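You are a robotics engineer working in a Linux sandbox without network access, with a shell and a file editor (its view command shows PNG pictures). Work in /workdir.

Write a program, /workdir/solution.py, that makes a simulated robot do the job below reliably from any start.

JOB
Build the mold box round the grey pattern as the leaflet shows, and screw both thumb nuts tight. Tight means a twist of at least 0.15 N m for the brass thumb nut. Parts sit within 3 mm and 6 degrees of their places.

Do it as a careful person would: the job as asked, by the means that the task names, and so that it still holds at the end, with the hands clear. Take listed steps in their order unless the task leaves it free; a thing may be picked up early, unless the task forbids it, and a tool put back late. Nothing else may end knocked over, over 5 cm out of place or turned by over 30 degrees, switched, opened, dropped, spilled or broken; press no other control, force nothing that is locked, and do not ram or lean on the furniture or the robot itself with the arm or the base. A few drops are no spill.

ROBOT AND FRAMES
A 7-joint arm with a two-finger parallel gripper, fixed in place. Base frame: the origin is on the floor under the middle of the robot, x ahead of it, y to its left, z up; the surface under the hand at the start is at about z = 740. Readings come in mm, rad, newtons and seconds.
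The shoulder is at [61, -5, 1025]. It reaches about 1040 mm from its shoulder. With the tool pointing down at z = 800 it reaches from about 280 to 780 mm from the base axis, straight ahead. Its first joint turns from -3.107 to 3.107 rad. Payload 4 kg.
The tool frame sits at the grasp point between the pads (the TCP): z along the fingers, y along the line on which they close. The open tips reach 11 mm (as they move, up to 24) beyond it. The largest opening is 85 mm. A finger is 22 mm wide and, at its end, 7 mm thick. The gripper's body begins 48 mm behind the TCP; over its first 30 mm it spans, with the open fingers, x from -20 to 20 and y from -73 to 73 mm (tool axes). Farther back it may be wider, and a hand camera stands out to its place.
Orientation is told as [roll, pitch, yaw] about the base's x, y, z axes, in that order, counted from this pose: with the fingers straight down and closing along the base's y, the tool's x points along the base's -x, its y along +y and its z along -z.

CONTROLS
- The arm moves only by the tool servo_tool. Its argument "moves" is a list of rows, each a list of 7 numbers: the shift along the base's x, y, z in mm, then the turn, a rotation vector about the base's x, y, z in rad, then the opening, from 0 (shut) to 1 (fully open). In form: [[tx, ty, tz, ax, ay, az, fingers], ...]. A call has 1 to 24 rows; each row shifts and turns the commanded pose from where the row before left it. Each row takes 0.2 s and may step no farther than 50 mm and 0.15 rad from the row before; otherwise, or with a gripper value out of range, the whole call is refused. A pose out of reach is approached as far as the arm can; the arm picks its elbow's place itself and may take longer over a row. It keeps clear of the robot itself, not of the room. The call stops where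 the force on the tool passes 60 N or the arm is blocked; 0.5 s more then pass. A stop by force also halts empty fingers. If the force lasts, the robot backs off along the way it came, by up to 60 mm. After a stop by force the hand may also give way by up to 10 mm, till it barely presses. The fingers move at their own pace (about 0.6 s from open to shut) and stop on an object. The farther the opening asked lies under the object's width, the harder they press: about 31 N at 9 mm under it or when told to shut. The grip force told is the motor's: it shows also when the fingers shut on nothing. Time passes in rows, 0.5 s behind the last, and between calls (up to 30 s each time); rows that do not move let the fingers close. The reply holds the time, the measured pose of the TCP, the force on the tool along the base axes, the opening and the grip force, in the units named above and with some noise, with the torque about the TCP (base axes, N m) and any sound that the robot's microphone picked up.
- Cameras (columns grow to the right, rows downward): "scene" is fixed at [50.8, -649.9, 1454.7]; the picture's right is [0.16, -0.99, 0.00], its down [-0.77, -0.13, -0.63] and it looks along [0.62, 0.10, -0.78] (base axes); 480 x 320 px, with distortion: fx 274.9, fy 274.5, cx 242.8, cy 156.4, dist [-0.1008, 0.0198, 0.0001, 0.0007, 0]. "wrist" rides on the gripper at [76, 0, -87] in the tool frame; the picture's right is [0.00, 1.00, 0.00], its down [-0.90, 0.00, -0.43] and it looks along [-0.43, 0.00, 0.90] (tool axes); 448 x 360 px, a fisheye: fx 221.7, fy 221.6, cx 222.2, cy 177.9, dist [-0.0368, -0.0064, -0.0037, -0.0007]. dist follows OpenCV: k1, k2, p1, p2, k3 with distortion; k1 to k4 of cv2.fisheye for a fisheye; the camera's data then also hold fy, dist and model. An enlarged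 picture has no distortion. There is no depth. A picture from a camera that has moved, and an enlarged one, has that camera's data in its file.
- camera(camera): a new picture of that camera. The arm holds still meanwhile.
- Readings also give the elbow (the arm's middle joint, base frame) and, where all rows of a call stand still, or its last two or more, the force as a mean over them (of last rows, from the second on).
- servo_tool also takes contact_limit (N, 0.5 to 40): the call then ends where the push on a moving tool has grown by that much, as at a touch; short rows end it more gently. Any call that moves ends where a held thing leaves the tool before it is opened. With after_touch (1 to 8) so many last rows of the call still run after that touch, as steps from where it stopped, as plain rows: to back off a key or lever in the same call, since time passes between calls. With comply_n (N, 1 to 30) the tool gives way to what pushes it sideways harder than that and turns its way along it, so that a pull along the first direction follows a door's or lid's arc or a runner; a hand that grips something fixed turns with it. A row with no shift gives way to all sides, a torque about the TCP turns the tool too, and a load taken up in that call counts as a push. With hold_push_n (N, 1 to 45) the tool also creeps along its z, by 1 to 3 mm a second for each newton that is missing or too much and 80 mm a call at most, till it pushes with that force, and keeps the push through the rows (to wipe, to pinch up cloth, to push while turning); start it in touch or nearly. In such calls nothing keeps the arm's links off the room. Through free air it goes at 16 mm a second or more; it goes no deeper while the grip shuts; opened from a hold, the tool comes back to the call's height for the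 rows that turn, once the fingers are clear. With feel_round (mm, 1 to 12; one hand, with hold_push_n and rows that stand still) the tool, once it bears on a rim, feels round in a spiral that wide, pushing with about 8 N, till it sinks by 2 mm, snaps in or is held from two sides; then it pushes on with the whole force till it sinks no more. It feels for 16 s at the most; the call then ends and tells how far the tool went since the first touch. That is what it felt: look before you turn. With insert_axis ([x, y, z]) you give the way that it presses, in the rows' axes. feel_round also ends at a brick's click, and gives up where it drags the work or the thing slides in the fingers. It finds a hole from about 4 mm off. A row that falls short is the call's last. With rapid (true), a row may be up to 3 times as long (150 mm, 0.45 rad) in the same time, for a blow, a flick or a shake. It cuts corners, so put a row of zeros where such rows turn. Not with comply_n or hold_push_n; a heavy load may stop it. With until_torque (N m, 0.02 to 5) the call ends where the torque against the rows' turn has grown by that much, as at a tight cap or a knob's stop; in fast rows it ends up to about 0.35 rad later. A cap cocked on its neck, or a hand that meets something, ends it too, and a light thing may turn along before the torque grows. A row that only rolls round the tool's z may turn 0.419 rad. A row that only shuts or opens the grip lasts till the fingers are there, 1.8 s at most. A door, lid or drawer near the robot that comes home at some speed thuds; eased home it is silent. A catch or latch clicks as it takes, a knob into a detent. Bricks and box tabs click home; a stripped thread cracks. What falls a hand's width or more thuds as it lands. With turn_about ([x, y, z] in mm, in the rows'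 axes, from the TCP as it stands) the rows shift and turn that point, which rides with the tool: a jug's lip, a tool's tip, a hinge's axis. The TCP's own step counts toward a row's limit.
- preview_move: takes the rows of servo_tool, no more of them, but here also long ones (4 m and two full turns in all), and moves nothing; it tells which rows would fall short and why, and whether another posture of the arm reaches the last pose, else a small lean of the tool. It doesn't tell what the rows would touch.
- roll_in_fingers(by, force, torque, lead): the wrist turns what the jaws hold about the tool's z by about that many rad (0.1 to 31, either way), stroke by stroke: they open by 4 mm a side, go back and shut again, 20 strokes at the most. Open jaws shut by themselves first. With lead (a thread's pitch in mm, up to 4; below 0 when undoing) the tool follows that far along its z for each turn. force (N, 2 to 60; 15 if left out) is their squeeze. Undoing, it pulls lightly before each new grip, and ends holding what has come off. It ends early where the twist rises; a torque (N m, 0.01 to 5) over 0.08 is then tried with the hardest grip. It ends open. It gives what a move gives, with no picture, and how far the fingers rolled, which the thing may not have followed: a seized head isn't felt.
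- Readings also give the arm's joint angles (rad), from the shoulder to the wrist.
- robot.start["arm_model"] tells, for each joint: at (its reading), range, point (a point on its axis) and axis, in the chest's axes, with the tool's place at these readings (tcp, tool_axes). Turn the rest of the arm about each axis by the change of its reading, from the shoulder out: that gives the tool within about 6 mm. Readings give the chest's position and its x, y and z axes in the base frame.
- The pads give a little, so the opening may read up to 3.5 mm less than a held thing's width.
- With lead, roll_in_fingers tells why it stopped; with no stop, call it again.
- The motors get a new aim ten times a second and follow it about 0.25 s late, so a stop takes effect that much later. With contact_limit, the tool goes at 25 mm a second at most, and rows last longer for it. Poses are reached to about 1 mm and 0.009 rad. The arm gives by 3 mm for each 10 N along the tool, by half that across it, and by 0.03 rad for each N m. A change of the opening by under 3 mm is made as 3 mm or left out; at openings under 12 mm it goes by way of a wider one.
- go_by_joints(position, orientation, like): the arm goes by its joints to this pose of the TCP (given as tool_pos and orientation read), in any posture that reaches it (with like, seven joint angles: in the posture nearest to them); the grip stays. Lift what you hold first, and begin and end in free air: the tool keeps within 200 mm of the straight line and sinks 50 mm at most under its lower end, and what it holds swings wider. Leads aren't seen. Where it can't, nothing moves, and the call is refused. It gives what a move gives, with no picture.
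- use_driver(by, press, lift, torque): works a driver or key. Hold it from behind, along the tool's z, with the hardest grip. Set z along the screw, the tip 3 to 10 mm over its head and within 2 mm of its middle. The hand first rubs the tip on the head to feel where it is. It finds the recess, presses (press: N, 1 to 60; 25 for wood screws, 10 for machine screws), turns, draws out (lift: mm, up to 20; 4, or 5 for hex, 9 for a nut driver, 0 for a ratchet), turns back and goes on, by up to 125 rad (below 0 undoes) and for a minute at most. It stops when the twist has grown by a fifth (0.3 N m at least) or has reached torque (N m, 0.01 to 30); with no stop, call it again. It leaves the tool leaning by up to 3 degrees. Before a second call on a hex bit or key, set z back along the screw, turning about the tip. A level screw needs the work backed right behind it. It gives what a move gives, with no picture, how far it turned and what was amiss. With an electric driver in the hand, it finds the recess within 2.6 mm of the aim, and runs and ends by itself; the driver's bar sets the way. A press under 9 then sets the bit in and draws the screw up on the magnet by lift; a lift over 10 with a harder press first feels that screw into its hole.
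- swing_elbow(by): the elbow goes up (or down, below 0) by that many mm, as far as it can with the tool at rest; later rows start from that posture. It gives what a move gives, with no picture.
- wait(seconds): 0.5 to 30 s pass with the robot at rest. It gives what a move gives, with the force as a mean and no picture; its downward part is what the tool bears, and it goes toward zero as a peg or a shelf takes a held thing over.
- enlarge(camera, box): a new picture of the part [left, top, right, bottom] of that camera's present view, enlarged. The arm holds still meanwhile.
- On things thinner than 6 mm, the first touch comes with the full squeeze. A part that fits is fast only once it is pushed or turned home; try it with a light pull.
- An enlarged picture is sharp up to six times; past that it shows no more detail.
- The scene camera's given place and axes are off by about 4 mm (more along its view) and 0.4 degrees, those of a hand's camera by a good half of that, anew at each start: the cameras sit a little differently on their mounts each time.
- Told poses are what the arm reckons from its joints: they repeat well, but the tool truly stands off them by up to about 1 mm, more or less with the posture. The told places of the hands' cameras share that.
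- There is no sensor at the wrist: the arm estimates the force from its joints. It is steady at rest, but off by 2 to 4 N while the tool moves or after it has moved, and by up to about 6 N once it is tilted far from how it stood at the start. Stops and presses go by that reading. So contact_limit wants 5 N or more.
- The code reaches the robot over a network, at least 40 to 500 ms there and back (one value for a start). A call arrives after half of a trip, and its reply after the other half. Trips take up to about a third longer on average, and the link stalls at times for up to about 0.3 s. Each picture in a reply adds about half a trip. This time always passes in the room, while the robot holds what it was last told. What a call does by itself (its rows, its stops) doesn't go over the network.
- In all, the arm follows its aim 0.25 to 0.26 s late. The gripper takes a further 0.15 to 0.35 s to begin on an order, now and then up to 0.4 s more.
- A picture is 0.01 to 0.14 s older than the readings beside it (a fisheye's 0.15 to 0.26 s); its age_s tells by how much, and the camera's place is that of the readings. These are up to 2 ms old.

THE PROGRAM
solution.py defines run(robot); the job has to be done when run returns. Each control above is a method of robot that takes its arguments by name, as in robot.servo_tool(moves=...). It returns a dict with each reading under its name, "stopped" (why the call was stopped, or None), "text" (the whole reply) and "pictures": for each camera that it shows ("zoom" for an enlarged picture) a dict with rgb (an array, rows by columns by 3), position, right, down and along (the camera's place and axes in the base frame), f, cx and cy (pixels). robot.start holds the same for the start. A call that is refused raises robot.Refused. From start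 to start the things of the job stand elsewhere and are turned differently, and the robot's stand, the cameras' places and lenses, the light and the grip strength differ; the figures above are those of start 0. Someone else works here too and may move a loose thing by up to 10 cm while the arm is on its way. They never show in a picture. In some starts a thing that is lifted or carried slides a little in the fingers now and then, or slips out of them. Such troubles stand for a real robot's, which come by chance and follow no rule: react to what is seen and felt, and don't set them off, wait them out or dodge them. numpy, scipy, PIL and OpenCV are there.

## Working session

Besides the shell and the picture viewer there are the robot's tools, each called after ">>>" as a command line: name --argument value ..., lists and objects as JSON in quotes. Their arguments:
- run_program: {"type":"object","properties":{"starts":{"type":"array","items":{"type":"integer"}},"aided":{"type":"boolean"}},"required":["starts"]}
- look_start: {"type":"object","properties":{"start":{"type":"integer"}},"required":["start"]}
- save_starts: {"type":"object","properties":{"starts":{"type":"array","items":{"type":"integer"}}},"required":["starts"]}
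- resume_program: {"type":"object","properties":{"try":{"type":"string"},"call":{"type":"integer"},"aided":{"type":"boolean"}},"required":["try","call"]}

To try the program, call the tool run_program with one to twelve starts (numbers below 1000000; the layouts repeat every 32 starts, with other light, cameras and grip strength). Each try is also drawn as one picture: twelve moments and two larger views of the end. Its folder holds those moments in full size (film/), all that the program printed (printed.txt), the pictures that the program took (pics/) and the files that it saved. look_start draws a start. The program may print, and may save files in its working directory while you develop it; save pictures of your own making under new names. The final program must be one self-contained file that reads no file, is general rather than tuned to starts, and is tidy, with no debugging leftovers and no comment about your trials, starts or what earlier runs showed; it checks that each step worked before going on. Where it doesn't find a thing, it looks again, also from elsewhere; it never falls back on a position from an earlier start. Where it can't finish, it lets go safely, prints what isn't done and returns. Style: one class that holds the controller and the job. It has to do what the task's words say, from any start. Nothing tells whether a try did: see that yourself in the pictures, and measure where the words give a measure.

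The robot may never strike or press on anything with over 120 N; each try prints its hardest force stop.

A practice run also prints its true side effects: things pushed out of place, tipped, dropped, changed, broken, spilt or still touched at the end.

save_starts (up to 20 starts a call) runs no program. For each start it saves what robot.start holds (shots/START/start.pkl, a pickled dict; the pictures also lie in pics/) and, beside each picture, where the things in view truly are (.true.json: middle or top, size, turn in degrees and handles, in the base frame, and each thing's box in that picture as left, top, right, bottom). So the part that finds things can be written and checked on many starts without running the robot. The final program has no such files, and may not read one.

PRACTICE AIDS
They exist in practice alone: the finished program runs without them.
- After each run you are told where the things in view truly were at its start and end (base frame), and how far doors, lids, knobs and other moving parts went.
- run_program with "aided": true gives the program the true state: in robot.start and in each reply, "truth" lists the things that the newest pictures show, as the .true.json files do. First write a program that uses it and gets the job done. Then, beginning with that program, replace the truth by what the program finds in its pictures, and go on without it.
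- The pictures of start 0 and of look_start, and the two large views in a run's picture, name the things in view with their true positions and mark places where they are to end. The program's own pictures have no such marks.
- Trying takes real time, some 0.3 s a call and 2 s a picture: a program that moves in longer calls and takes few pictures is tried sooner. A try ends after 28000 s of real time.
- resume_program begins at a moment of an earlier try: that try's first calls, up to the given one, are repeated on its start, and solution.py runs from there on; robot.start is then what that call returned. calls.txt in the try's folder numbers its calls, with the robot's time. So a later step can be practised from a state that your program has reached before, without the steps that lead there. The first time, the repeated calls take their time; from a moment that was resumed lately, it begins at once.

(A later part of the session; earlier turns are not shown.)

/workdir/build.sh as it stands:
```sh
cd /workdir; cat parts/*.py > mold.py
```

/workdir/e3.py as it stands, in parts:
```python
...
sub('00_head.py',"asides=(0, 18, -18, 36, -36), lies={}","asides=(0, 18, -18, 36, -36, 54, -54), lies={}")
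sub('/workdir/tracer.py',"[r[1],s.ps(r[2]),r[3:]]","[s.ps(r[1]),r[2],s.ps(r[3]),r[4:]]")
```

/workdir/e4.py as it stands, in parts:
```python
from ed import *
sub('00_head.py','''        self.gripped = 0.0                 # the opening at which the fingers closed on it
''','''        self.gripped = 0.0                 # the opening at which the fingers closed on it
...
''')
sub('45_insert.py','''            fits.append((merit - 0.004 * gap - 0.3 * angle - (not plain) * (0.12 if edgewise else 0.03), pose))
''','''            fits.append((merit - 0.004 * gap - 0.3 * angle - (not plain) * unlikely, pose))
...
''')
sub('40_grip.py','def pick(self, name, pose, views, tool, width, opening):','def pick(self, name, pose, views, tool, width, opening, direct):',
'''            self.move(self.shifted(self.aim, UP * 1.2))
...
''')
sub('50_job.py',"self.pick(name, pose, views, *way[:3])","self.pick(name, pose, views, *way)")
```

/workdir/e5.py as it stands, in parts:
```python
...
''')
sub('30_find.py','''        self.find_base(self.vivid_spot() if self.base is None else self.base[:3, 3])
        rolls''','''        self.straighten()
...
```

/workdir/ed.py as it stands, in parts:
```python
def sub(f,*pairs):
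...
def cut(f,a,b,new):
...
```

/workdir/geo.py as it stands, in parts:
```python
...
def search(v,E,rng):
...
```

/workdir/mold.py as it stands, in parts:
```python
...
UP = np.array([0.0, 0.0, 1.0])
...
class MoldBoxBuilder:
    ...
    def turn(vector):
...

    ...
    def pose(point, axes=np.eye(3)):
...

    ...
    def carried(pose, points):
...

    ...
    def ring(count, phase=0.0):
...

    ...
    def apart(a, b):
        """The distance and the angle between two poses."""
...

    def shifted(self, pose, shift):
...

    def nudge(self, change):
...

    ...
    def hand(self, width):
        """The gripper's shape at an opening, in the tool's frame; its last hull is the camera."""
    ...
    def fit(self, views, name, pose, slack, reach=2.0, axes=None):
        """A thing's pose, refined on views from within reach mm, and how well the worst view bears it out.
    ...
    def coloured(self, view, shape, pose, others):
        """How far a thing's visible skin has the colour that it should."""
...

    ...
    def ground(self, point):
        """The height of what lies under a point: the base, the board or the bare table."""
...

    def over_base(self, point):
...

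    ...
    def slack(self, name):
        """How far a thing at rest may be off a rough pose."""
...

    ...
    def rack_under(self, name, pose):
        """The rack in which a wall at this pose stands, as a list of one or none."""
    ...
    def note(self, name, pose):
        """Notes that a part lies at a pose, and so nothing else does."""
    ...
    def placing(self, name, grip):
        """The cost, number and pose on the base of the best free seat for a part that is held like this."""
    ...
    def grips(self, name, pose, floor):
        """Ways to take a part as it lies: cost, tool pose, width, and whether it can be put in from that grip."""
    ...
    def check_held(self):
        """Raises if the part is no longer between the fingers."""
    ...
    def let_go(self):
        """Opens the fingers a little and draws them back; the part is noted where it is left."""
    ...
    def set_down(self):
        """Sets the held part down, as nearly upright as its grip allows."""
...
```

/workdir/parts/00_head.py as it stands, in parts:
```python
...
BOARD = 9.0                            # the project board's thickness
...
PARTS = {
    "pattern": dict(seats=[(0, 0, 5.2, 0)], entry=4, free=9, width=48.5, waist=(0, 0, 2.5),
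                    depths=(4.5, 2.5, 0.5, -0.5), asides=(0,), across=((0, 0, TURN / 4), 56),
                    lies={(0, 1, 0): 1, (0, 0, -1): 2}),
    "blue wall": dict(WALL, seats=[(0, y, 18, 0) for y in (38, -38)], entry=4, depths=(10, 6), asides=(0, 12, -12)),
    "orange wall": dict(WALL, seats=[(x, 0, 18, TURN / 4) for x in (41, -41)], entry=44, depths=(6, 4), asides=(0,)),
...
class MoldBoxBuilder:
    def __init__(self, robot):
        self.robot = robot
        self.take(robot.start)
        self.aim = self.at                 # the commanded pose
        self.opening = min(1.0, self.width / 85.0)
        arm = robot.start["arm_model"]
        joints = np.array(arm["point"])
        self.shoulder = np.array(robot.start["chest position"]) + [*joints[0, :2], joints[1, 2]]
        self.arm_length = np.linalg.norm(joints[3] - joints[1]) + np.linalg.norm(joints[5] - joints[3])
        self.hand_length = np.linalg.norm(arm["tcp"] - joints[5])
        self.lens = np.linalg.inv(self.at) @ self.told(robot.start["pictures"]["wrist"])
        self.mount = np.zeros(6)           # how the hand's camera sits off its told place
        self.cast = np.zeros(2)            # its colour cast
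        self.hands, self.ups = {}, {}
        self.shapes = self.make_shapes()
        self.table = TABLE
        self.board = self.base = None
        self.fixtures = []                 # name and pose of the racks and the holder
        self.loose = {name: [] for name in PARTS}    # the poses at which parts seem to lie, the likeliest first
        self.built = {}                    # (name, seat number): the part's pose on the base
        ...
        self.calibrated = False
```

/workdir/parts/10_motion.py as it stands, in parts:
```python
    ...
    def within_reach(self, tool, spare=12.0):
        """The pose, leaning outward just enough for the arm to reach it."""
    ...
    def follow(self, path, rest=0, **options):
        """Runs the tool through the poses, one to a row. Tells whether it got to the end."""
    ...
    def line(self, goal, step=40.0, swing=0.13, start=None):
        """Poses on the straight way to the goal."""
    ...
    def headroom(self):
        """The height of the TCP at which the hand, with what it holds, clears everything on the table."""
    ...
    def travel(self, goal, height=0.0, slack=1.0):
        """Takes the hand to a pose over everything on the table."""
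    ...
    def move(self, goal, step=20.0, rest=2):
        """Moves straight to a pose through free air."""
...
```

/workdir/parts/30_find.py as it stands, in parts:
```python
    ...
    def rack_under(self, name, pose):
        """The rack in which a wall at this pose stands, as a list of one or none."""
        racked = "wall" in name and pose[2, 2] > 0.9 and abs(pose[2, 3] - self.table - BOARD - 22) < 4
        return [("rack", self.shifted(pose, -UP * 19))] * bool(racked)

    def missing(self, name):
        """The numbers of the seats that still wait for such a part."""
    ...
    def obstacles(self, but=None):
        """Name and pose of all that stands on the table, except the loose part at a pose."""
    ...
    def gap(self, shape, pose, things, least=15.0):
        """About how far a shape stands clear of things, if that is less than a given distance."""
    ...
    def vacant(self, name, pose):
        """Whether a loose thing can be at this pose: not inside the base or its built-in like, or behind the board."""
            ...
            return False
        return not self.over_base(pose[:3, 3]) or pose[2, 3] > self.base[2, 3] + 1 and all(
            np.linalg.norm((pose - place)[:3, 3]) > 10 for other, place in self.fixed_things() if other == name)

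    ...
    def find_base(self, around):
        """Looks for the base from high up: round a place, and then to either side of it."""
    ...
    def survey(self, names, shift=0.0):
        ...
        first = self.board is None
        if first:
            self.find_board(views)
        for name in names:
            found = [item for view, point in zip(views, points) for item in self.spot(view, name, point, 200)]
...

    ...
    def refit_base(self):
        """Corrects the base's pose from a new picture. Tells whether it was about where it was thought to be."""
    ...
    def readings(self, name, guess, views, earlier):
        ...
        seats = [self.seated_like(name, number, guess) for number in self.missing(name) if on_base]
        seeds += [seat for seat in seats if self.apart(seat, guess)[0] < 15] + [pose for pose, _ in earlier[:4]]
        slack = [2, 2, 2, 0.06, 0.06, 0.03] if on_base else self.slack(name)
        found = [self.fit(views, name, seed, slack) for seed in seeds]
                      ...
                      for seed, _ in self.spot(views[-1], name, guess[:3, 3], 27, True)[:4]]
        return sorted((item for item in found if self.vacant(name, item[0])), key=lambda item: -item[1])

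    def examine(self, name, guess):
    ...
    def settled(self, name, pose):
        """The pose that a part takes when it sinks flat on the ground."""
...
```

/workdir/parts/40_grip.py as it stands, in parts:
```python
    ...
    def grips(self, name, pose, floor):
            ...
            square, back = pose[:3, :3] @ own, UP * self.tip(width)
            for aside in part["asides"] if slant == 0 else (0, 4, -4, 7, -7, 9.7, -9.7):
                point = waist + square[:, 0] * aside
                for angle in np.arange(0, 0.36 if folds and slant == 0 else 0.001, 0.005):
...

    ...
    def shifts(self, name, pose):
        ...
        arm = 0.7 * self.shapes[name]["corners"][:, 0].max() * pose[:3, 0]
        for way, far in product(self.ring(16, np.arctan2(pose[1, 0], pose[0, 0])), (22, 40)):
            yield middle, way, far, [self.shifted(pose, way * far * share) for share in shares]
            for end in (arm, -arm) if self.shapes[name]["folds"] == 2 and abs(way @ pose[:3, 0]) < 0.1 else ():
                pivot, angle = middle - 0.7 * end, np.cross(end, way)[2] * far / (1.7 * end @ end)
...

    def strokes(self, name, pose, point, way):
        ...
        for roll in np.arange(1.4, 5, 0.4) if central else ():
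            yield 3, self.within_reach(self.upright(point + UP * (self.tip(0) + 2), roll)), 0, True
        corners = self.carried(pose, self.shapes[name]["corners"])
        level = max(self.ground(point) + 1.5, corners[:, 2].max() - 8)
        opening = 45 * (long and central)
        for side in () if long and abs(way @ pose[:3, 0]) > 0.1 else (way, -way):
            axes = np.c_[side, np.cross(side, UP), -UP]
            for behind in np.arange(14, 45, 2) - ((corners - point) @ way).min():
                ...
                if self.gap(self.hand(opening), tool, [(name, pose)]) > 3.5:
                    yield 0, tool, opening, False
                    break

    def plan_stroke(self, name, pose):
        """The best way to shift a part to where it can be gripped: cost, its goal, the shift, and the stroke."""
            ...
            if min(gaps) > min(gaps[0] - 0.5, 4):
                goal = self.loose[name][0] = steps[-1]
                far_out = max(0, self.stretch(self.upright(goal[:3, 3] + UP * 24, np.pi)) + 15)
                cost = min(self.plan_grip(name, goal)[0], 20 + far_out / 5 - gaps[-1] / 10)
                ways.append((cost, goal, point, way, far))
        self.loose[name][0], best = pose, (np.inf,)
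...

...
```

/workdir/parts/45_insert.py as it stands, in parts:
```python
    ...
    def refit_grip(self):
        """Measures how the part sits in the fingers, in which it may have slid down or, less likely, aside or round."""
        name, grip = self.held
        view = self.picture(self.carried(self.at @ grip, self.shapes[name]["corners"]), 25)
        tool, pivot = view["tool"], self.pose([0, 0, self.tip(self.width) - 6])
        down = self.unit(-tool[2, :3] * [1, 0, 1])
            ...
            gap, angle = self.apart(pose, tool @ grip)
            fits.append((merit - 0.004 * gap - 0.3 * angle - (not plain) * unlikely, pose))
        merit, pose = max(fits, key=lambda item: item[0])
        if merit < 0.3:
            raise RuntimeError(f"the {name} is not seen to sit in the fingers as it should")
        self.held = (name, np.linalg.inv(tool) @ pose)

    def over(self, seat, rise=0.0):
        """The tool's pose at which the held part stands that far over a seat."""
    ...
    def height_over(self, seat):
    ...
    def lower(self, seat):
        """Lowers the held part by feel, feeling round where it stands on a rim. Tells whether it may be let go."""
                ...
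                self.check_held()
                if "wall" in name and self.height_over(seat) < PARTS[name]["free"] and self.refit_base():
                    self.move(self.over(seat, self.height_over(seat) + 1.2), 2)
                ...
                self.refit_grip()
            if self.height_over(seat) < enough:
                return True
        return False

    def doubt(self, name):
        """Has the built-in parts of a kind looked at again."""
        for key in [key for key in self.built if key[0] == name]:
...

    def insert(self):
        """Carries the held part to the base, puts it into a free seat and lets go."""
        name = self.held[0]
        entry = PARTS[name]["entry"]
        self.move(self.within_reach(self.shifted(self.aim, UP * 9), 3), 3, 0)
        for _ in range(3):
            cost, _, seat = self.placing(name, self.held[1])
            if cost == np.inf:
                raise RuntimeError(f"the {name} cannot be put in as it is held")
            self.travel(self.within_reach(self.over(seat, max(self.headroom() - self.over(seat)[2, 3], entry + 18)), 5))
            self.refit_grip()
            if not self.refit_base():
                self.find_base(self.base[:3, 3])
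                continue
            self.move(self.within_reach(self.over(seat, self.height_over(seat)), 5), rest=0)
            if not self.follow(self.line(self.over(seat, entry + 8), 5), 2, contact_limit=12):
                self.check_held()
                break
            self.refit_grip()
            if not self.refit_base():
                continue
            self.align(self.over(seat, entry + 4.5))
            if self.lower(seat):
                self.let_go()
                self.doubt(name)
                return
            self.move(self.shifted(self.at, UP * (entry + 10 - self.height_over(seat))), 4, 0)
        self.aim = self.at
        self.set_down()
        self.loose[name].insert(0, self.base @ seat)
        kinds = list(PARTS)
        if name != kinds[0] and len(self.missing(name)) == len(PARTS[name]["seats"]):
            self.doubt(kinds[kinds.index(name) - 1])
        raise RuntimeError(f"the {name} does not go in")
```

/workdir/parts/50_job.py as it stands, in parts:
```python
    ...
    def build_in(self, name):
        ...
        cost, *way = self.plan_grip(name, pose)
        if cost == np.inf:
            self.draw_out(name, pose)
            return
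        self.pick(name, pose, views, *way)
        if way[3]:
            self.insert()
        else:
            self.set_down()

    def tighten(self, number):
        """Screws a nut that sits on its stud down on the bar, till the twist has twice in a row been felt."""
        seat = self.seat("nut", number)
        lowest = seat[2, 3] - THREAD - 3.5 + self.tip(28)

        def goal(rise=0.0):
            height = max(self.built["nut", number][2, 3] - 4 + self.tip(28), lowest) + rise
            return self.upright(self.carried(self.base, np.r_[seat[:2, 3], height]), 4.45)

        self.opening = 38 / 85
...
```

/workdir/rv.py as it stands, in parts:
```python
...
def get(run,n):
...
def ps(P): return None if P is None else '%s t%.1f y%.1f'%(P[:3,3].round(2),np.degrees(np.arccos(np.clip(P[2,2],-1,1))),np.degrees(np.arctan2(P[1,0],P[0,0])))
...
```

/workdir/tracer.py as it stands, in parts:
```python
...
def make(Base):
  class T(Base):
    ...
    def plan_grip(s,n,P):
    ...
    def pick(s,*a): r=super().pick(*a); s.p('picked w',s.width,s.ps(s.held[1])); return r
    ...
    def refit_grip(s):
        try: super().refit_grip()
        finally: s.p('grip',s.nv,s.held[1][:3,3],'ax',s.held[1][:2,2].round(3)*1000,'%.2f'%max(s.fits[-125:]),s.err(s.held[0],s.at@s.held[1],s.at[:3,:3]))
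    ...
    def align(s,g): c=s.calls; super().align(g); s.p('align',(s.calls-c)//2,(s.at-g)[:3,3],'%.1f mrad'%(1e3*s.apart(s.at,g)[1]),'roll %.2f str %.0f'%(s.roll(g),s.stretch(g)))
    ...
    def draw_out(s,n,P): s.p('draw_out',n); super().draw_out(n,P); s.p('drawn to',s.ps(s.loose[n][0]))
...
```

View /tmp/a.png

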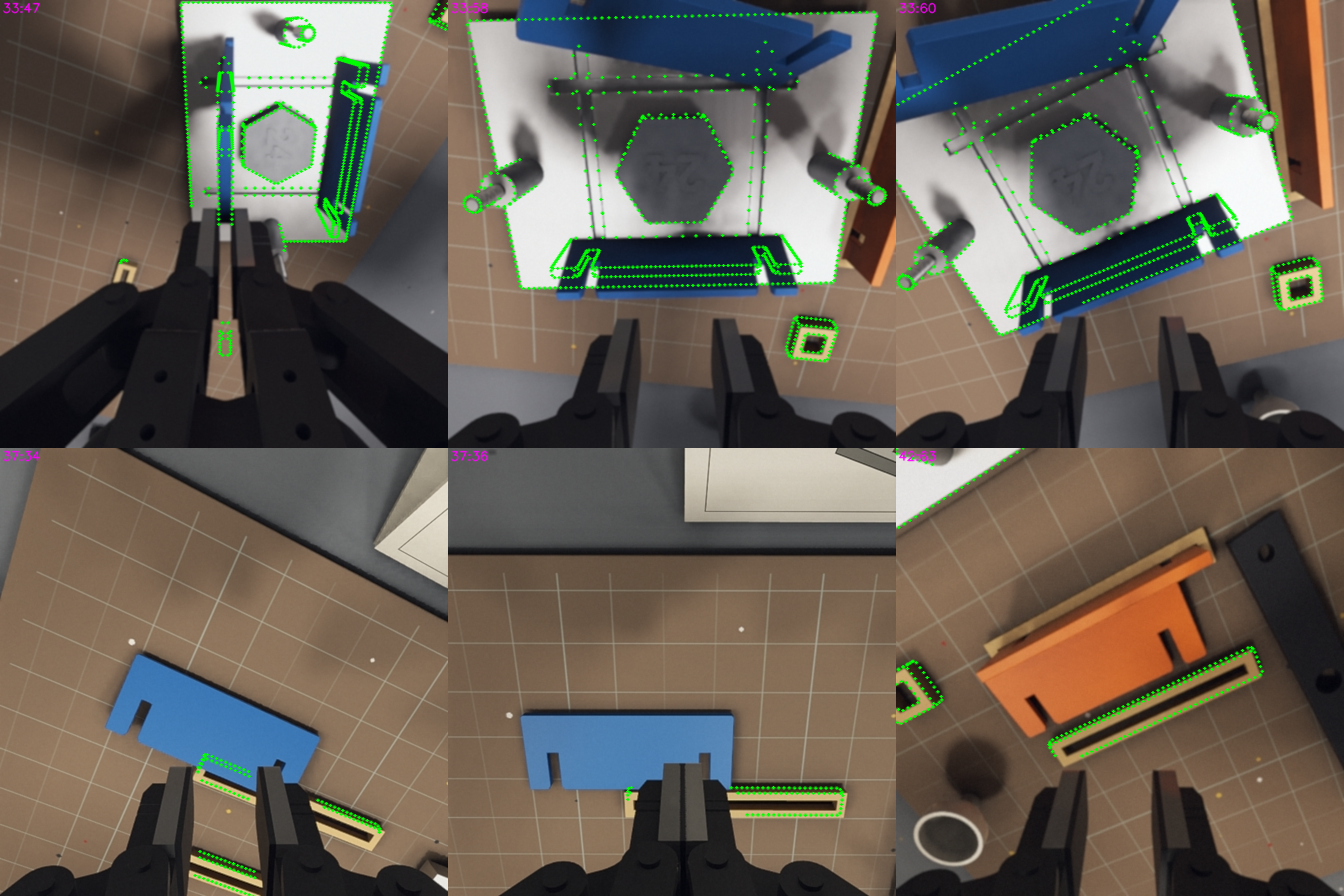

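```bash
cd /workdir && export OMP_NUM_THREADS=1; cat > t26.py <<'E'
from rv import *
import re
out=[]
for f in sorted(glob.glob('runs/01[89]_*/log.txt')):
    run=f.split('/')[1]
    for l in open(f):
        mm=re.search(r'examine (\w+ wall) \[(\d+), (\d+)\] \[([^\]]*)\] t([\d.]+) y([-\d.]+) ([\d.]+)',l)
        if not mm or float(mm.group(5))>1: continue
        m,v=get(run,int(mm.group(2))); m,w=get(run,int(mm.group(3)))
        P=m.pose(np.array(mm.group(4).split(),float),m.turn(UP*np.radians(float(mm.group(6)))))
        r=m.rack_under(mm.group(1),P)
        if not r: continue
        m.fixtures=[]
        c=[m.coloured(x,m.shapes['rack'],r[0][1],[(m.shapes[mm.group(1)],P,1.0)]) for x in (v,w)]
        out.append('%s:%s %.2f %.2f/%.2f'%(run[-2:],mm.group(2),m.fit([v,w],'rack',r[0][1],m.slack('rack'))[1],*c))
print(' | '.join(out))
m,v=get('019_start32',79); m,w=get('019_start32',80)
P=m.pose([245.7,-699.6,771.3],m.turn(UP*np.radians(-0.7)))
for k in range(2):
    for dx in (0,-3,-6,-9):
        r=m.fit([v,w],'orange wall',P@m.nudge([dx,0,0,0,0,0]),m.slack('orange wall')); print(dx,ps(r[0]),r[1])
    m.fixtures=m.fixtures[:-1]
E
python t26.py
```

```text
11:21 0.17 0.19/0.18 | 11:31 0.13 0.13/0.12 | 11:44 0.21 0.67/0.23 | 11:54 0.19 0.26/0.56 | 14:21 0.18 0.25/0.19 | 14:31 0.17 0.15/0.15 | 14:44 0.21 0.50/0.18 | 14:54 0.20 0.19/0.39 | 15:21 0.14 0.13/0.13 | 15:31 0.18 0.18/0.18 | 15:44 0.21 0.28/0.52 | 15:54 0.21 0.29/0.45 | t3:21 0.12 0.13/0.12 | t3:37 0.12 0.21/0.19 | t3:50 0.20 0.55/0.27 | t3:66 0.22 0.36/0.54 | t3:69 0.22 0.50/0.26 | 38:21 0.15 0.14/0.13 | 38:31 0.19 0.14/0.19 | 38:44 0.20 0.27/0.52 | 38:54 0.25 0.57/0.38 | 46:21 0.15 0.24/0.18 | 46:31 0.14 0.13/0.13 | 46:44 0.20 0.55/0.22 | 46:54 0.23 0.25/0.50 | 47:21 0.13 0.13/0.13 | 47:31 0.16 0.18/0.18 | 47:44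 0.18 0.29/0.51 | 47:54 0.16 0.34/0.50 | t6:21 0.14 0.12/0.09 | t6:31 0.18 0.17/0.17 | t6:44 0.07 0.05/0.05 | t6:69 0.20 0.25/0.53 | t6:79 0.20 0.23/0.49 | 32:24 0.16 0.11/0.13 | 32:34 0.19 0.16/0.22 | 32:42 0.07 0.05/0.04 | 32:63 0.20 0.48/0.18 | 32:74 0.04 0.07/0.06 | 32:79 0.05 0.05/0.03 | 32:90 0.03 0.12/0.05 | 32:109 0.26 0.41/0.35 | 33:34 0.12 0.14/0.13 | 33:44 0.15 0.20/0.17 | 37:21 0.15 0.13/0.13 | 37:31 0.20 0.20/0.19 | 41:21 0.14 0.16/0.13 | 41:24 0.08 0.03/0.05 | 41:34 0.20 0.24/0.22 | 41:47 0.22 0.45/0.39 | 41:57 0.28 0.43/0.42 | 41:91 0.04 0.06/0.06 | 42:21 0.13 0.11/0.67 | 42:31 0.14 0.18/0.73 | 42:39 0.08 0.06/0.06 | 42:60 0.19 0.30/0.58 | 42:72 0.05 0.79/0.15
0 [ 245.44 -699.62  771.02] t1.2 y-1.0 0.5031895030854757
-3 [ 239.62 -699.63  771.64] t0.4 y-0.6 0.879078693117581
-6 [ 239.6  -699.64  771.64] t0.4 y-0.6 0.876667273810173
-9 [ 239.58 -699.63  771.64] t0.4 y-0.6 0.8781957049784245
0 [ 245.44 -699.62  771.03] t1.2 y-1.0 0.5029197477653298
-3 [ 239.62 -699.63  771.64] t0.4 y-0.6 0.879078693117581
-6 [ 239.6  -699.64  771.64] t0.4 y-0.6 0.876667273810173
-9 [ 239.58 -699.63  771.64] t0.4 y-0.6 0.8781957049784245
```

```bash
cd /workdir && export OMP_NUM_THREADS=1; cat > e6.py <<'E'
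from ed import *
sub('00_head.py','''        self.loose = {name''','''        self.racked = []                   # the poses at which the walls stood at first
        self.loose = {name''')
sub('30_find.py','''        racked = "wall" in name and pose[2, 2] > 0.9 and abs(pose[2, 3] - self.table - BOARD - 22) < 4
        return [("rack", self.shifted(pose, -UP * 19))] * bool(racked)
''','''        racked = "wall" in name and pose[2, 2] > 0.99 and abs(pose[2, 3] - self.table - BOARD - 22) < 4 and (
            self.board is None or any(self.apart(pose, first)[0] < 12 for first in self.racked))
        return [("rack", self.shifted(pose, -UP * 19))] * bool(racked)
''',
'''        if first:
            holders =''','''        if first:
            self.racked = self.loose["blue wall"] + self.loose["orange wall"]
            holders =''',
'''(self.board is None or any(self.apart''' if 0 else '''            self.board is None or any(self.apart''','''            not self.racked or any(self.apart''',
'''        seeds += [seat for seat in seats if self.apart(seat, guess)[0] < 15] + [pose for pose, _ in earlier[:4]]
''','''        seeds += [seat @ foot @ self.nudge([0, 0, 0, roll, 0, 0]) @ np.linalg.inv(foot) for seat in seats
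                  for roll in ((0, 0.29, -0.29) if "wall" in name else (0,)) if self.apart(seat, guess)[0] < 20]
        seeds += [pose for pose, _ in earlier[:4]]
''',
'''        return sorted((item for item in found if self.vacant(name, item[0])), key=lambda item: -item[1])
''','''        best = max(found, key=lambda item: item[1])[0]
        found += [self.fit(views, name, best @ self.nudge([along, 0, 0, 0, 0, 0]), slack)
                  for along in (4, -4, 9, -9) if self.shapes[name]["folds"] == 2]
        return sorted((item for item in found if self.vacant(name, item[0])), key=lambda item: -item[1])
''',
'''        return not self.over_base(pose[:3, 3]) or pose[2, 3] > self.base[2, 3] + 1 and all(
''','''        if "wall" in name and self.over_base(pose[:3, 3]) and self.gap(self.shapes[name], pose, [("base", self.base)]) < -6.5:
            return False
        return not self.over_base(pose[:3, 3]) or pose[2, 3] > self.base[2, 3] + 1 and all(
''')
sub('45_insert.py','''        """Measures how the part sits in the fingers, in which it may have slid down or, less likely, aside or round."""
''','''        """Measures how the part sits in the fingers, in which it may have slid down or, less likely, aside or round.

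        Tells whether that is sure: a wall is seen edgewise, which shows little more than how far down it is."""
''',
'''(not plain) * unlikely, pose))
        merit, pose = max(''','''(not plain) * unlikely, pose, plain))
        merit, pose, plain = max(''',
'''        self.held = (name, np.linalg.inv(tool) @ pose)
''','''        self.held = (name, np.linalg.inv(tool) @ pose)
        return plain or not edgewise
''',
'''            if self.height_over(seat) < enough:
                return True
        return False
''','''            if self.height_over(seat) < enough:
                return True
            if "wall" in name and self.height_over(seat) > PARTS[name]["free"]:
                break
        return False
''',
'''                if "wall" in name and self.height_over(seat) < PARTS[name]["free"] and self.refit_base():''',
'''                if "wall" in name and self.refit_base():''')
cut('45_insert.py','    def insert(self):',None,'''    def insert(self):
        """Carries the held part to the base, puts it into a free seat and lets go; failing that, sets it down."""
        name = self.held[0]
        entry, tried = PARTS[name]["entry"], []
        self.move(self.within_reach(self.shifted(self.aim, UP * 9), 3), 3, 0)
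        for _ in range(3):
            cost, _, seat = self.placing(name, self.held[1])
            if cost == np.inf:
                break
            self.travel(self.within_reach(self.over(seat, max(self.headroom() - self.over(seat)[2, 3], entry + 18)), 5))
            if not self.refit_grip():
                break
            if not self.refit_base():
                self.find_base(self.base[:3, 3])
                continue
            tried = [self.base @ seat]
            self.move(self.within_reach(self.over(seat, self.height_over(seat)), 5), rest=0)
            if not self.follow(self.line(self.over(seat, entry + 8), 5), 2, contact_limit=12):
                self.check_held()
                break
            if not self.refit_grip():
                break
            if not self.refit_base():
                continue
            self.align(self.over(seat, entry + 4.5))
            if self.lower(seat):
                self.let_go()
                self.doubt(name)
                return
            self.move(self.shifted(self.at, UP * (entry + 10 - self.height_over(seat))), 4, 0)
            if "wall" in name:
                break
        self.aim = self.at
        self.set_down()
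        self.loose[name][:0] = tried
        raise RuntimeError(f"the {name} does not go in as it is held")
''')
sub('50_job.py','''        if cost == np.inf:
            self.draw_out(name, pose)
            return
        self.pick(name, pose, views, *way)
        if way[3]:
            self.insert()
        else:
            self.set_down()
''','''        if cost == np.inf:
            twins = self.loose[name][1:len(self.missing(name))]
            if twins and self.plan_grip(name, twins[0])[0] < np.inf:
                self.loose[name].insert(0, self.loose[name].pop(1))
            else:
                self.draw_out(name, pose)
            return
        self.pick(name, pose, views, *way)
        if not way[3]:
            self.set_down()
            return
        try:
            self.insert()
        except RuntimeError:
            if self.built and not self.tight:
                self.doubt(list(self.built)[-1][0])
            raise
''')
sub('/workdir/tracer.py','''        try: super().refit_grip()''','''        try: return super().refit_grip()''')
E
python e6.py && sh build.sh && cat t25.py | head -30; ls runs/019_start37/state* | head -8; cat > t27.py <<'E'
from rv import *
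import time
m,v=get('019_start37',37); m.racked=[]
m.within_the_arms_means=lambda t:True
n='blue wall'; P=m.pose([637.2,-399.1,750.8],m.turn(UP*np.radians(45))@m.turn([np.pi/2,0,0]))
m2,v2=get('019_start37',38); P=m2.loose[n][0] if 0 else P
print([(a,ps(b)) for a,b in m.obstacles(P)])
P=max((m.fit([v],n,m.pose(P[:3,3],P[:3,:3]@m.turn([a,0,0])),m.slack(n)) for a in (0,np.pi)),key=lambda x:x[1])[0]; P=m.settled(n,P); print(ps(P),P[:3,:3])
G=sorted(m.grips(n,P,749),key=lambda w:w[0]); print(len(G))
things=m.obstacles(P)
for c,t,w,d in G[::max(1,len(G)//25)]:
    print('%.2f'%c,ps(t),w,(np.linalg.inv(P)@t)[:3,3],{a:round(m.gap(m.hand(w+7),t,[(a,b)]),1) for a,b in things+[(n,P)] if m.gap(m.hand(w+7),t,[(a,b)])<3})
E
python t27.py
```

```text
# draw_out planning offline
from rv import *
import time,re
class Stop(Exception): pass
for run in ('017_start3','017_start6','017_start14','014_start4','017_start12'):
    l=[l for l in open('runs/'+run+'/log.txt') if 'examine bar [' in l][0]; g=re.search(r'(\d+)\] \[([^\]]*)\] t\S+ y(\S+)',l)
    m,v=get(run,int(g[1])); P0=m.pose(np.array(g[2].split(),float),m.turn(UP*np.radians(float(g[3])))); m.within_the_arms_means=lambda t:True
    for out in (0,25):
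        P=m.shifted(P0,m.unit((P0[:3,3]-m.shoulder)*[1,1,0])*out); m.loose['bar']=[P]
        for it in range(4):
            r=m.plan_grip('bar',P)
            if r[0]<np.inf: print(run,out,'grip %.2f'%r[0],ps(r[1]),r[3],r[4]); break
            log=[]; t=time.time()
            m.travel=lambda g:log.append(ps(g)+' roll %.2f str %.0f gap %.0f'%(m.roll(g),m.stretch(g),m.gap(m.hand(m.opening*85),g,m.obstacles(P),60)))
            m.feel=lambda s,*a,**k:(log.append(s.round(1)),abs(s[2])>20)[1]; m.follow=lambda *a,**k:log.append('top'); m.move=lambda *a:None
            m.draw_out('bar',P); print(run,out,'draw',ps(P),m.opening*85,*log,'%.1fs'%(time.time()-t)); P=m.loose['bar'][0]
runs/019_start37/state_109_blue_wall.pkl
runs/019_start37/state_118_blue_wall.pkl
runs/019_start37/state_129_blue_wall.pkl
runs/019_start37/state_140_blue_wall.pkl
runs/019_start37/state_151_blue_wall.pkl
runs/019_start37/state_162_blue_wall.pkl
runs/019_start37/state_173_blue_wall.pkl
runs/019_start37/state_184_blue_wall.pkl
[('base', '[ 394.34 -507.46  764.57] t0.0 y44.9'), ('pattern', '[ 394.39 -507.54  770.02] t0.6 y45.5'), ('blue wall', '[ 366.86 -480.09  782.43] t0.2 y-135.1'), ('holder', '[ 228.06 -552.64  753.49] t0.2 y45.2'), ('rack', '[ 528.58 -372.86  751.42] t0.0 y44.9'), ('rack', '[ 574.45 -418.87  751.42] t0.0 y44.9'), ('orange wall', '[ 258.61 -678.83  770.4 ] t1.3 y135.2'), ('rack', '[ 258.61 -678.83  751.4 ] t1.3 y135.2'), ('orange wall', '[ 301.99 -634.76  770.39] t0.4 y134.9'), ('rack', '[ 301.99 -634.76  751.39] t0.4 y134.9'), ('bar', '[ 435.67 -641.63  753.59] t0.2 y35.5'), ('nut', '[ 476.77 -289.27  756.05] t0.5 y0.0'), ('nut', '[ 413.91 -219.51  748.44] t19.6 y1.7'), ('cone', '[ 280.92 -358.22  757.23] t0.7 y-0.0'), ('leaflet', '[ 556.5  -670.42  748.57] t0.0 y-135.1')]
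[ 637.18 -399.17  750.84] t90.0 y45.0 [[ 0.71 -0.   -0.71]
 [ 0.71  0.    0.71]
 [ 0.   -1.    0.  ]]
14
9.31 [ 637.18 -399.17  771.65] t180.0 y-135.0 44 [  0.   -20.81   0.  ] {'rack': np.float64(-3.4)}
9.32 [ 637.18 -399.17  771.65] t180.0 y45.0 44 [  0.   -20.81   0.  ] {'rack': np.float64(-3.4)}
9.43 [ 634.35 -402.    771.65] t180.0 y-135.0 44 [ -4.   -20.81   0.  ] {'rack': np.float64(-3.4)}
9.43 [ 640.01 -396.35  771.65] t180.0 y-135.0 44 [  4.   -20.81   0.  ] {'rack': np.float64(-3.4)}
9.44 [ 640.01 -396.35  771.65] t180.0 y45.0 44 [  4.   -20.81   0.  ] {'rack': np.float64(-3.4)}
9.44 [ 634.35 -402.    771.65] t180.0 y45.0 44 [ -4.   -20.81   0.  ] {'rack': np.float64(-3.4)}
9.52 [ 632.23 -404.12  771.65] t180.0 y-135.0 44 [ -7.   -20.81   0.  ] {'rack': np.float64(-2.3)}
9.52 [ 642.13 -394.23  771.65] t180.0 y-135.0 44 [  7.   -20.81   0.  ] {'rack': np.float64(-3.4)}
9.53 [ 642.13 -394.23  771.65] t180.0 y45.0 44 [  7.   -20.81   0.  ] {'rack': np.float64(-3.4)}
9.53 [ 632.23 -404.12  771.65] t180.0 y45.0 44 [ -7.   -20.81   0.  ] {'rack': np.float64(-2.3)}
9.60 [ 630.32 -406.03  771.65] t180.0 y-135.0 44 [ -9.7  -20.81   0.  ] {'rack': np.float64(-2.3)}
9.60 [ 644.04 -392.32  771.65] t180.0 y-135.0 44 [  9.7  -20.81   0.  ] {'rack': np.float64(-3.0)}
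9.61 [ 644.04 -392.32  771.65] t180.0 y45.0 44 [  9.7  -20.81   0.  ] {'rack': np.float64(-3.0)}
9.61 [ 630.32 -406.03  771.65] t180.0 y45.0 44 [ -9.7  -20.81   0.  ] {'rack': np.float64(-2.3)}
```

```bash
cd /workdir && export OMP_NUM_THREADS=1; cat > e7.py <<'E'
from ed import *
sub('40_grip.py','''            for aside in part["asides"] if slant == 0 else (0, 4, -4, 7, -7, 9.7, -9.7):
''','''            ends = (22, -22, 40, -40) * bool(folds == 2 and abs(own[0, 2]) < 0.01)
            for aside in part["asides"] if slant == 0 else (0, 4, -4, 7, -7, 9.7, -9.7, *ends):
''',
'''        opening = 45 * (long and central)
        for side in () if long and abs(way @ pose[:3, 0]) > 0.1 else (way, -way):
''','''        slant = abs(way @ pose[:3, 0]) * long
        opening = 45 * (long and central and slant < 0.1)
        for side in () if 0.1 < slant < 0.99 else (way, -way):
''',
'''                    yield 0, tool, opening, False''','''                    yield slant, tool, opening, False''',
'''            yield 3, self.within_reach(''','''            yield 6, self.within_reach(''')
E
python e7.py && sh build.sh && cat > t27.py <<'E'
from rv import *
import time
for run,k,n,p,y,t in (('019_start37',37,'blue wall',[637.2,-399.1,750.8],45,90),('019_start37',35,'blue wall',[635.1,-392.9,755.2],44.2,78),('019_start42',64,'orange wall',[648.4,-59.2,755.6],0,80)):
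    m,v=get(run,k); m.racked=m.loose['orange wall'][:]
    m.within_the_arms_means=lambda t:True
    P=max((m.fit([v],n,m.pose(p,m.turn(UP*np.radians(y+b))@m.turn([a*np.radians(t),0,0])),m.slack(n)) for a in (1,-1) for b in (0,180)),key=lambda x:x[1]); print(run,ps(P[0]),P[1]); P=P[0]
    if t==90: P=m.settled(n,P)
    m.note(n,P)
    for twin in (1,0):
        if not twin:
            if len(m.missing(n))<2: break
            m.fixtures+=m.rack_under(n,m.loose[n][1]); m.built[n,0]=m.seat(n,0); m.loose[n]=[P]
        r=m.plan_grip(n,P); print(' grip',r[0],*([ps(r[1]),r[2:]] if r[0]<np.inf else []))
        if r[0]==np.inf:
            r=m.plan_stroke(n,P); print(' stroke',r[0],*([ps(r[1]),r[2],ps(r[3]),r[4:]] if len(r)>1 else []))
E
python t27.py; python t25.py
```

```text
019_start37 [ 637.18 -399.17  751.2 ] t89.9 y45.0 0.7168865971344601
 grip 9.974223291214681 [ 652.74 -383.62  771.65] t180.0 y-135.0 (44, 57, False)
019_start37 [ 635.18 -392.71  754.93] t77.0 y44.0 0.8418606751937275
 grip inf
 stroke 20.882886985673757 [ 651.   -377.42  754.93] t77.0 y44.0 [15.82 15.29  0.  ] [ 583.37 -442.76  778.41] t180.0 y44.0 (np.int64(0), False)
019_start42 [648.55 -59.61 755.4 ] t78.4 y179.9 0.6444763652745732
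 grip inf
 stroke 21.012034067745986 [670.55 -59.63 755.4 ] t78.4 y179.9 [22.   -0.02  0.  ] [579.59 -59.54 779.13] t180.0 y-0.1 (np.int64(0), False)
 grip inf
 stroke 20.896383569648894 [670.55 -59.63 755.4 ] t78.4 y179.9 [22.   -0.02  0.  ] [579.59 -59.54 779.13] t180.0 y-0.1 (np.int64(0), False)
017_start3 0 draw [  61.8 -796.3  754.3] t0.0 y4.4 45.0 [  64.05 -819.07  792.27] t161.4 y-85.4 roll 3.21 str -12 gap 19 [ -0.  -0. -16.] [-3.4 43.9  0. ] 1.4s
017_start3 0 grip 3.68 [  58.73 -754.16  776.77] t174.3 y-175.6 37 False
017_start3 25 draw [  61.86 -821.3   754.3 ] t0.0 y4.4 0.0 [  61.86 -821.3   796.38] t161.0 y-98.4 roll 3.00 str -12 gap 18 [ -0.  -0. -22.] top 0.8s
017_start3 25 grip 4.43 [  94.51 -774.79  777.56] t170.5 y-175.6 37 False
017_start6 0 draw [  24.9 -790.2  753.8] t0.0 y1.1 45.0 [  25.75 -813.48  791.59] t162.6 y-88.7 roll 3.20 str -11 gap 20 [ -0.  -0. -16.] [-0.8 44.   0. ] 1.5s
017_start6 0 grip 3.61 [  24.21 -748.48  775.31] t175.4 y-178.9 37 False
017_start6 25 draw [  23.79 -815.18  753.8 ] t0.0 y1.1 0.0 [  23.79 -815.18  795.88] t162.1 y-101.1 roll 3.00 str -11 gap 22 [ -0.  -0. -22.] top 1.1s
017_start6 25 grip 4.02 [  23.2  -771.55  777.1 ] t171.1 y-178.9 37 False
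017_start14 0 draw [ 491.7 -669.3  754. ] t0.0 y30.6 0.0 [ 553.35 -658.35  793.58] t160.7 y-59.8 roll 3.03 str -12 gap 24 [ -0.  -0. -16.] [-22.4  37.9   0. ] 1.1s
017_start14 0 grip 4.16 [ 489.57 -639.78  777.32] t171.4 y-126.9 37 False
017_start14 25 draw [ 505.25 -690.31  754.  ] t0.0 y30.6 45.0 [ 516.75 -710.39  791.93] t156.6 y-59.6 roll 3.10 str -12 gap 15 [ -0.  -0. -16.] [-13.2  22.4   0. ] 1.3s
017_start14 25 draw [ 494.05 -671.37  754.  ] t0.0 y30.6 0.0 [ 555.59 -660.28  793.6 ] t160.3 y-59.8 roll 3.03 str -12 gap 24 [ -0.  -0. -16.] [-22.4  37.9   0. ] 1.0s
017_start14 25 grip 4.31 [ 502.69 -627.57  777.34] t171.7 y-126.9 37 False
014_start4 0 grip 4.12 [  98.41 -771.95  777.58] t170.8 y-160.4 37 False
014_start4 25 draw [  99.84 -800.67  754.3 ] t0.0 y19.8 45.0 [ 109.52 -821.53  794.27] t160.7 y-69.3 roll 3.43 str -12 gap 13 [ -0.  -0. -16.] [-14.9  41.4   0. ] 1.0s
014_start4 25 grip 3.80 [  86.2  -760.33  776.72] t173.1 y-160.3 37 False
017_start12 0 grip 0.77 [794.56 112.39 775.44] t176.6 y95.8 37 True
017_start12 25 grip 3.98 [813.36 152.69 777.24] t171.7 y95.9 37 False
```

```bash
cd /workdir && export OMP_NUM_THREADS=1; cat > e8.py <<'E'
from ed import *
sub('40_grip.py','''        for way, far in product(self.ring(16, np.arctan2(pose[1, 0], pose[0, 0])), (22, 40)):
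            yield middle, way, far, [self.shifted(pose, way * far * share) for share in shares]
''','''        for way, far in product(self.ring(16, np.arctan2(pose[1, 0], pose[0, 0])), (22, 40, 80, 125)):
            if far > 40 and abs(way @ pose[:3, 0]) < 0.99:
                continue
            yield middle, way, far, [self.shifted(pose, way * far * share) for share in shares]
''',
'''        opening = 45 * (long and central and slant < 0.1)
''','''        opening = (45 if slant < 0.1 else 14) * (long and central)
''',
'''                goal = self.loose[name][0] = steps[-1]
                far_out''','''                goal = self.loose[name][0] = self.settled(name, steps[-1]) if gaps[-1] > 3 else steps[-1]
                uneven = len({self.ground(corner) for corner in self.carried(goal, self.shapes[name]["corners"])}) > 1
                far_out''',
'''                ways.append((cost, goal, point, way, far))''','''                ways.append((cost + far / 100 + 5 * uneven, goal, point, way, far))''',
'''            yield 6, self.within_reach(''','''            yield 9, self.within_reach(''')
E
python e8.py && sh build.sh && python t27.py; python t25.py | cut -c1-150 | head -8
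```

```text
019_start37 [ 637.18 -399.17  751.2 ] t89.9 y45.0 0.7168865971344601
 grip 9.974223291214681 [ 652.74 -383.62  771.65] t180.0 y-135.0 (44, 57, False)
019_start37 [ 635.18 -392.71  754.93] t77.0 y44.0 0.8418606751937275
 grip inf
 stroke 16.366757269014894 [ 692.71 -337.13  750.84] t90.0 y44.0 [57.54 55.58  0.  ] [ 583.37 -442.76  778.72] t180.0 y44.0 (14, False)
019_start42 [648.55 -59.61 755.4 ] t78.4 y179.9 0.6444763652745732
 grip inf
 stroke 29.201514880978046 [670.55 -59.63 755.4 ] t78.4 y179.9 [22.   -0.02  0.  ] [648.55 -59.61 781.48] t180.0 y9.0 (0, True)
 grip inf
 stroke 21.213815812666088 [670.55 -59.63 755.4 ] t78.4 y179.9 [22.   -0.02  0.  ] [579.59 -59.54 779.44] t180.0 y-0.1 (14, False)
017_start3 0 draw [  61.8 -796.3  754.3] t0.0 y4.4 45.0 [  64.05 -819.07  792.27] t161.4 y-85.4 roll 3.21 str -12 gap 19 [ -0.  -0. -16.] [-3.4 43.9  
017_start3 0 grip 3.68 [  58.73 -754.16  776.74] t174.3 y-175.6 37 False
017_start3 25 draw [  61.86 -821.3   754.3 ] t0.0 y4.4 0.0 [  61.86 -821.3   796.38] t161.0 y-98.4 roll 3.00 str -12 gap 18 [ -0.  -0. -22.] top 0.9s
017_start3 25 grip 4.43 [  94.51 -774.79  777.53] t170.5 y-175.6 37 False
017_start6 0 draw [  24.9 -790.2  753.8] t0.0 y1.1 45.0 [  25.75 -813.48  791.59] t162.6 y-88.7 roll 3.20 str -11 gap 20 [ -0.  -0. -16.] [-0.8 44.   
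017_start6 0 grip 3.61 [  24.21 -748.48  775.28] t175.4 y-178.9 37 False
017_start6 25 draw [  23.79 -815.18  753.8 ] t0.0 y1.1 0.0 [  23.79 -815.18  795.88] t162.1 y-101.1 roll 3.00 str -11 gap 22 [ -0.  -0. -22.] top 1.3s
017_start6 25 grip 4.02 [  23.2  -771.55  777.07] t171.1 y-178.9 37 False
```

```bash
cd /workdir && cp mold.py solution.py && rm -rf parts_v4 && cp -r parts parts_v4
```

```text
(no output)
```

>>> run_program --starts '[34,41]'

```text
start 34: the program ran to its end; ended at 988 s after 397 calls; force stops 0; side effects: none; picture: runs/021_start34/film.png
truly, at the start (base frame, mm): grooved mold base middle [638.0, 20.0, 789.0], turned -90.0 degrees; grey hexagon pattern middle [477.0, 241.0, 748.0], turned 149.0 degrees; blue mold wall middle [638.0, 210.0, 771.0], turned -90.0 degrees; orange mold wall middle [663.0, -135.0, 771.0], turned 0.0 degrees; blue mold wall middle [703.0, 210.0, 771.0], turned -90.0 degrees; orange mold wall middle [663.0, -197.0, 771.0], turned 0.0 degrees; black clamp bar middle [765.0, 5.0, 754.0], turned -112.0 degrees; white pouring cone middle [490.0, -39.0, 752.0], turned 44.0 degrees; brass thumb nut middle [504.0, 156.0, 756.0], turned 79.0 degrees; brass thumb nut middle [497.0, -134.0, 752.0], turned 60.0 degrees; brown project board middle [668.0, 20.0, 750.0], turned -90.0 degrees
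truly, at the end (base frame, mm): grooved mold base middle [638.0, 20.0, 789.0], turned -90.0 degrees; grey hexagon pattern middle [638.0, 20.0, 769.0], turned 90.0 degrees; blue mold wall middle [600.0, 19.0, 783.0], turned -90.0 degrees; orange mold wall middle [638.0, -22.0, 783.0], turned 0.0 degrees; blue mold wall middle [676.0, 20.0, 783.0], turned -90.0 degrees; orange mold wall middle [638.0, 60.0, 783.0], turned 0.0 degrees; black clamp bar middle [638.0, 20.0, 810.0], turned -90.0 degrees; white pouring cone middle [639.0, 20.0, 821.0], turned -43.0 degrees; brass thumb nut middle [638.0, -52.0, 822.0], turned 31.0 degrees; brass thumb nut middle [638.0, 92.0, 822.0], turned 47.0 degrees; brown project board middle [668.0, 20.0, 750.0], turned -90.0 degrees; leaflet middle [947.0, -13.0, 873.0], turned -90.0 degrees
truly, parts that move: brown kit box inner wall turns from 90 (shut) to 0 (open) degrees: -0 at the start, -0 to -0 on the way, -0 at the end
The mold box is built and both nuts are tight.

start 41: the program ran to its end; ended at 1078 s after 382 calls; force stops 0; side effects: none; picture: runs/021_start41/film.png
truly, at the start (base frame, mm): grooved mold base middle [465.0, -437.0, 789.0], turned -135.0 degrees; grey hexagon pattern middle [610.0, -216.0, 757.0], turned 33.0 degrees; blue mold wall middle [600.0, -303.0, 771.0], turned -135.0 degrees; orange mold wall middle [373.0, -564.0, 771.0], turned -45.0 degrees; blue mold wall middle [646.0, -349.0, 771.0], turned -135.0 degrees; orange mold wall middle [330.0, -608.0, 771.0], turned -45.0 degrees; black clamp bar middle [550.0, -522.0, 754.0], turned -135.0 degrees; white pouring cone middle [265.0, -434.0, 758.0], turned 146.0 degrees; brass thumb nut middle [293.0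, -327.0, 747.0], turned -131.0 degrees; brass thumb nut middle [221.0, -502.0, 756.0], turned -140.0 degrees; small red hexagon middle [738.0, -59.0, 748.0], turned -135.0 degrees; black packet middle [797.0, -127.0, 749.0], turned -132.0 degrees
truly, at the end (base frame, mm): grooved mold base middle [465.0, -437.0, 789.0], turned -135.0 degrees; grey hexagon pattern middle [466.0, -437.0, 769.0], turned 45.0 degrees; blue mold wall middle [439.0, -410.0, 783.0], turned 45.0 degrees; orange mold wall middle [437.0, -466.0, 783.0], turned -45.0 degrees; blue mold wall middle [492.0, -464.0, 783.0], turned 45.0 degrees; orange mold wall middle [494.0, -408.0, 783.0], turned -45.0 degrees; black clamp bar middle [466.0, -437.0, 810.0], turned -135.0 degrees; white pouring cone middle [466.0, -438.0, 821.0], turned 146.0 degrees; brass thumb nut middle [516.0, -386.0, 822.0], turned -147.0 degrees; brass thumb nut middle [414.0, -488.0, 822.0], turned -138.0 degrees; brown project board middle [486.0, -458.0, 750.0], turned -135.0 degrees; leaflet middle [672.0, -666.0, 873.0], turned -135.0 degrees
truly, parts that move: brown kit box inner wall turns from 90 (shut) to 0 (open) degrees: -0 at the start, -0 to -0 on the way, -0 at the end
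The mold box is built and both nuts are tight.
```

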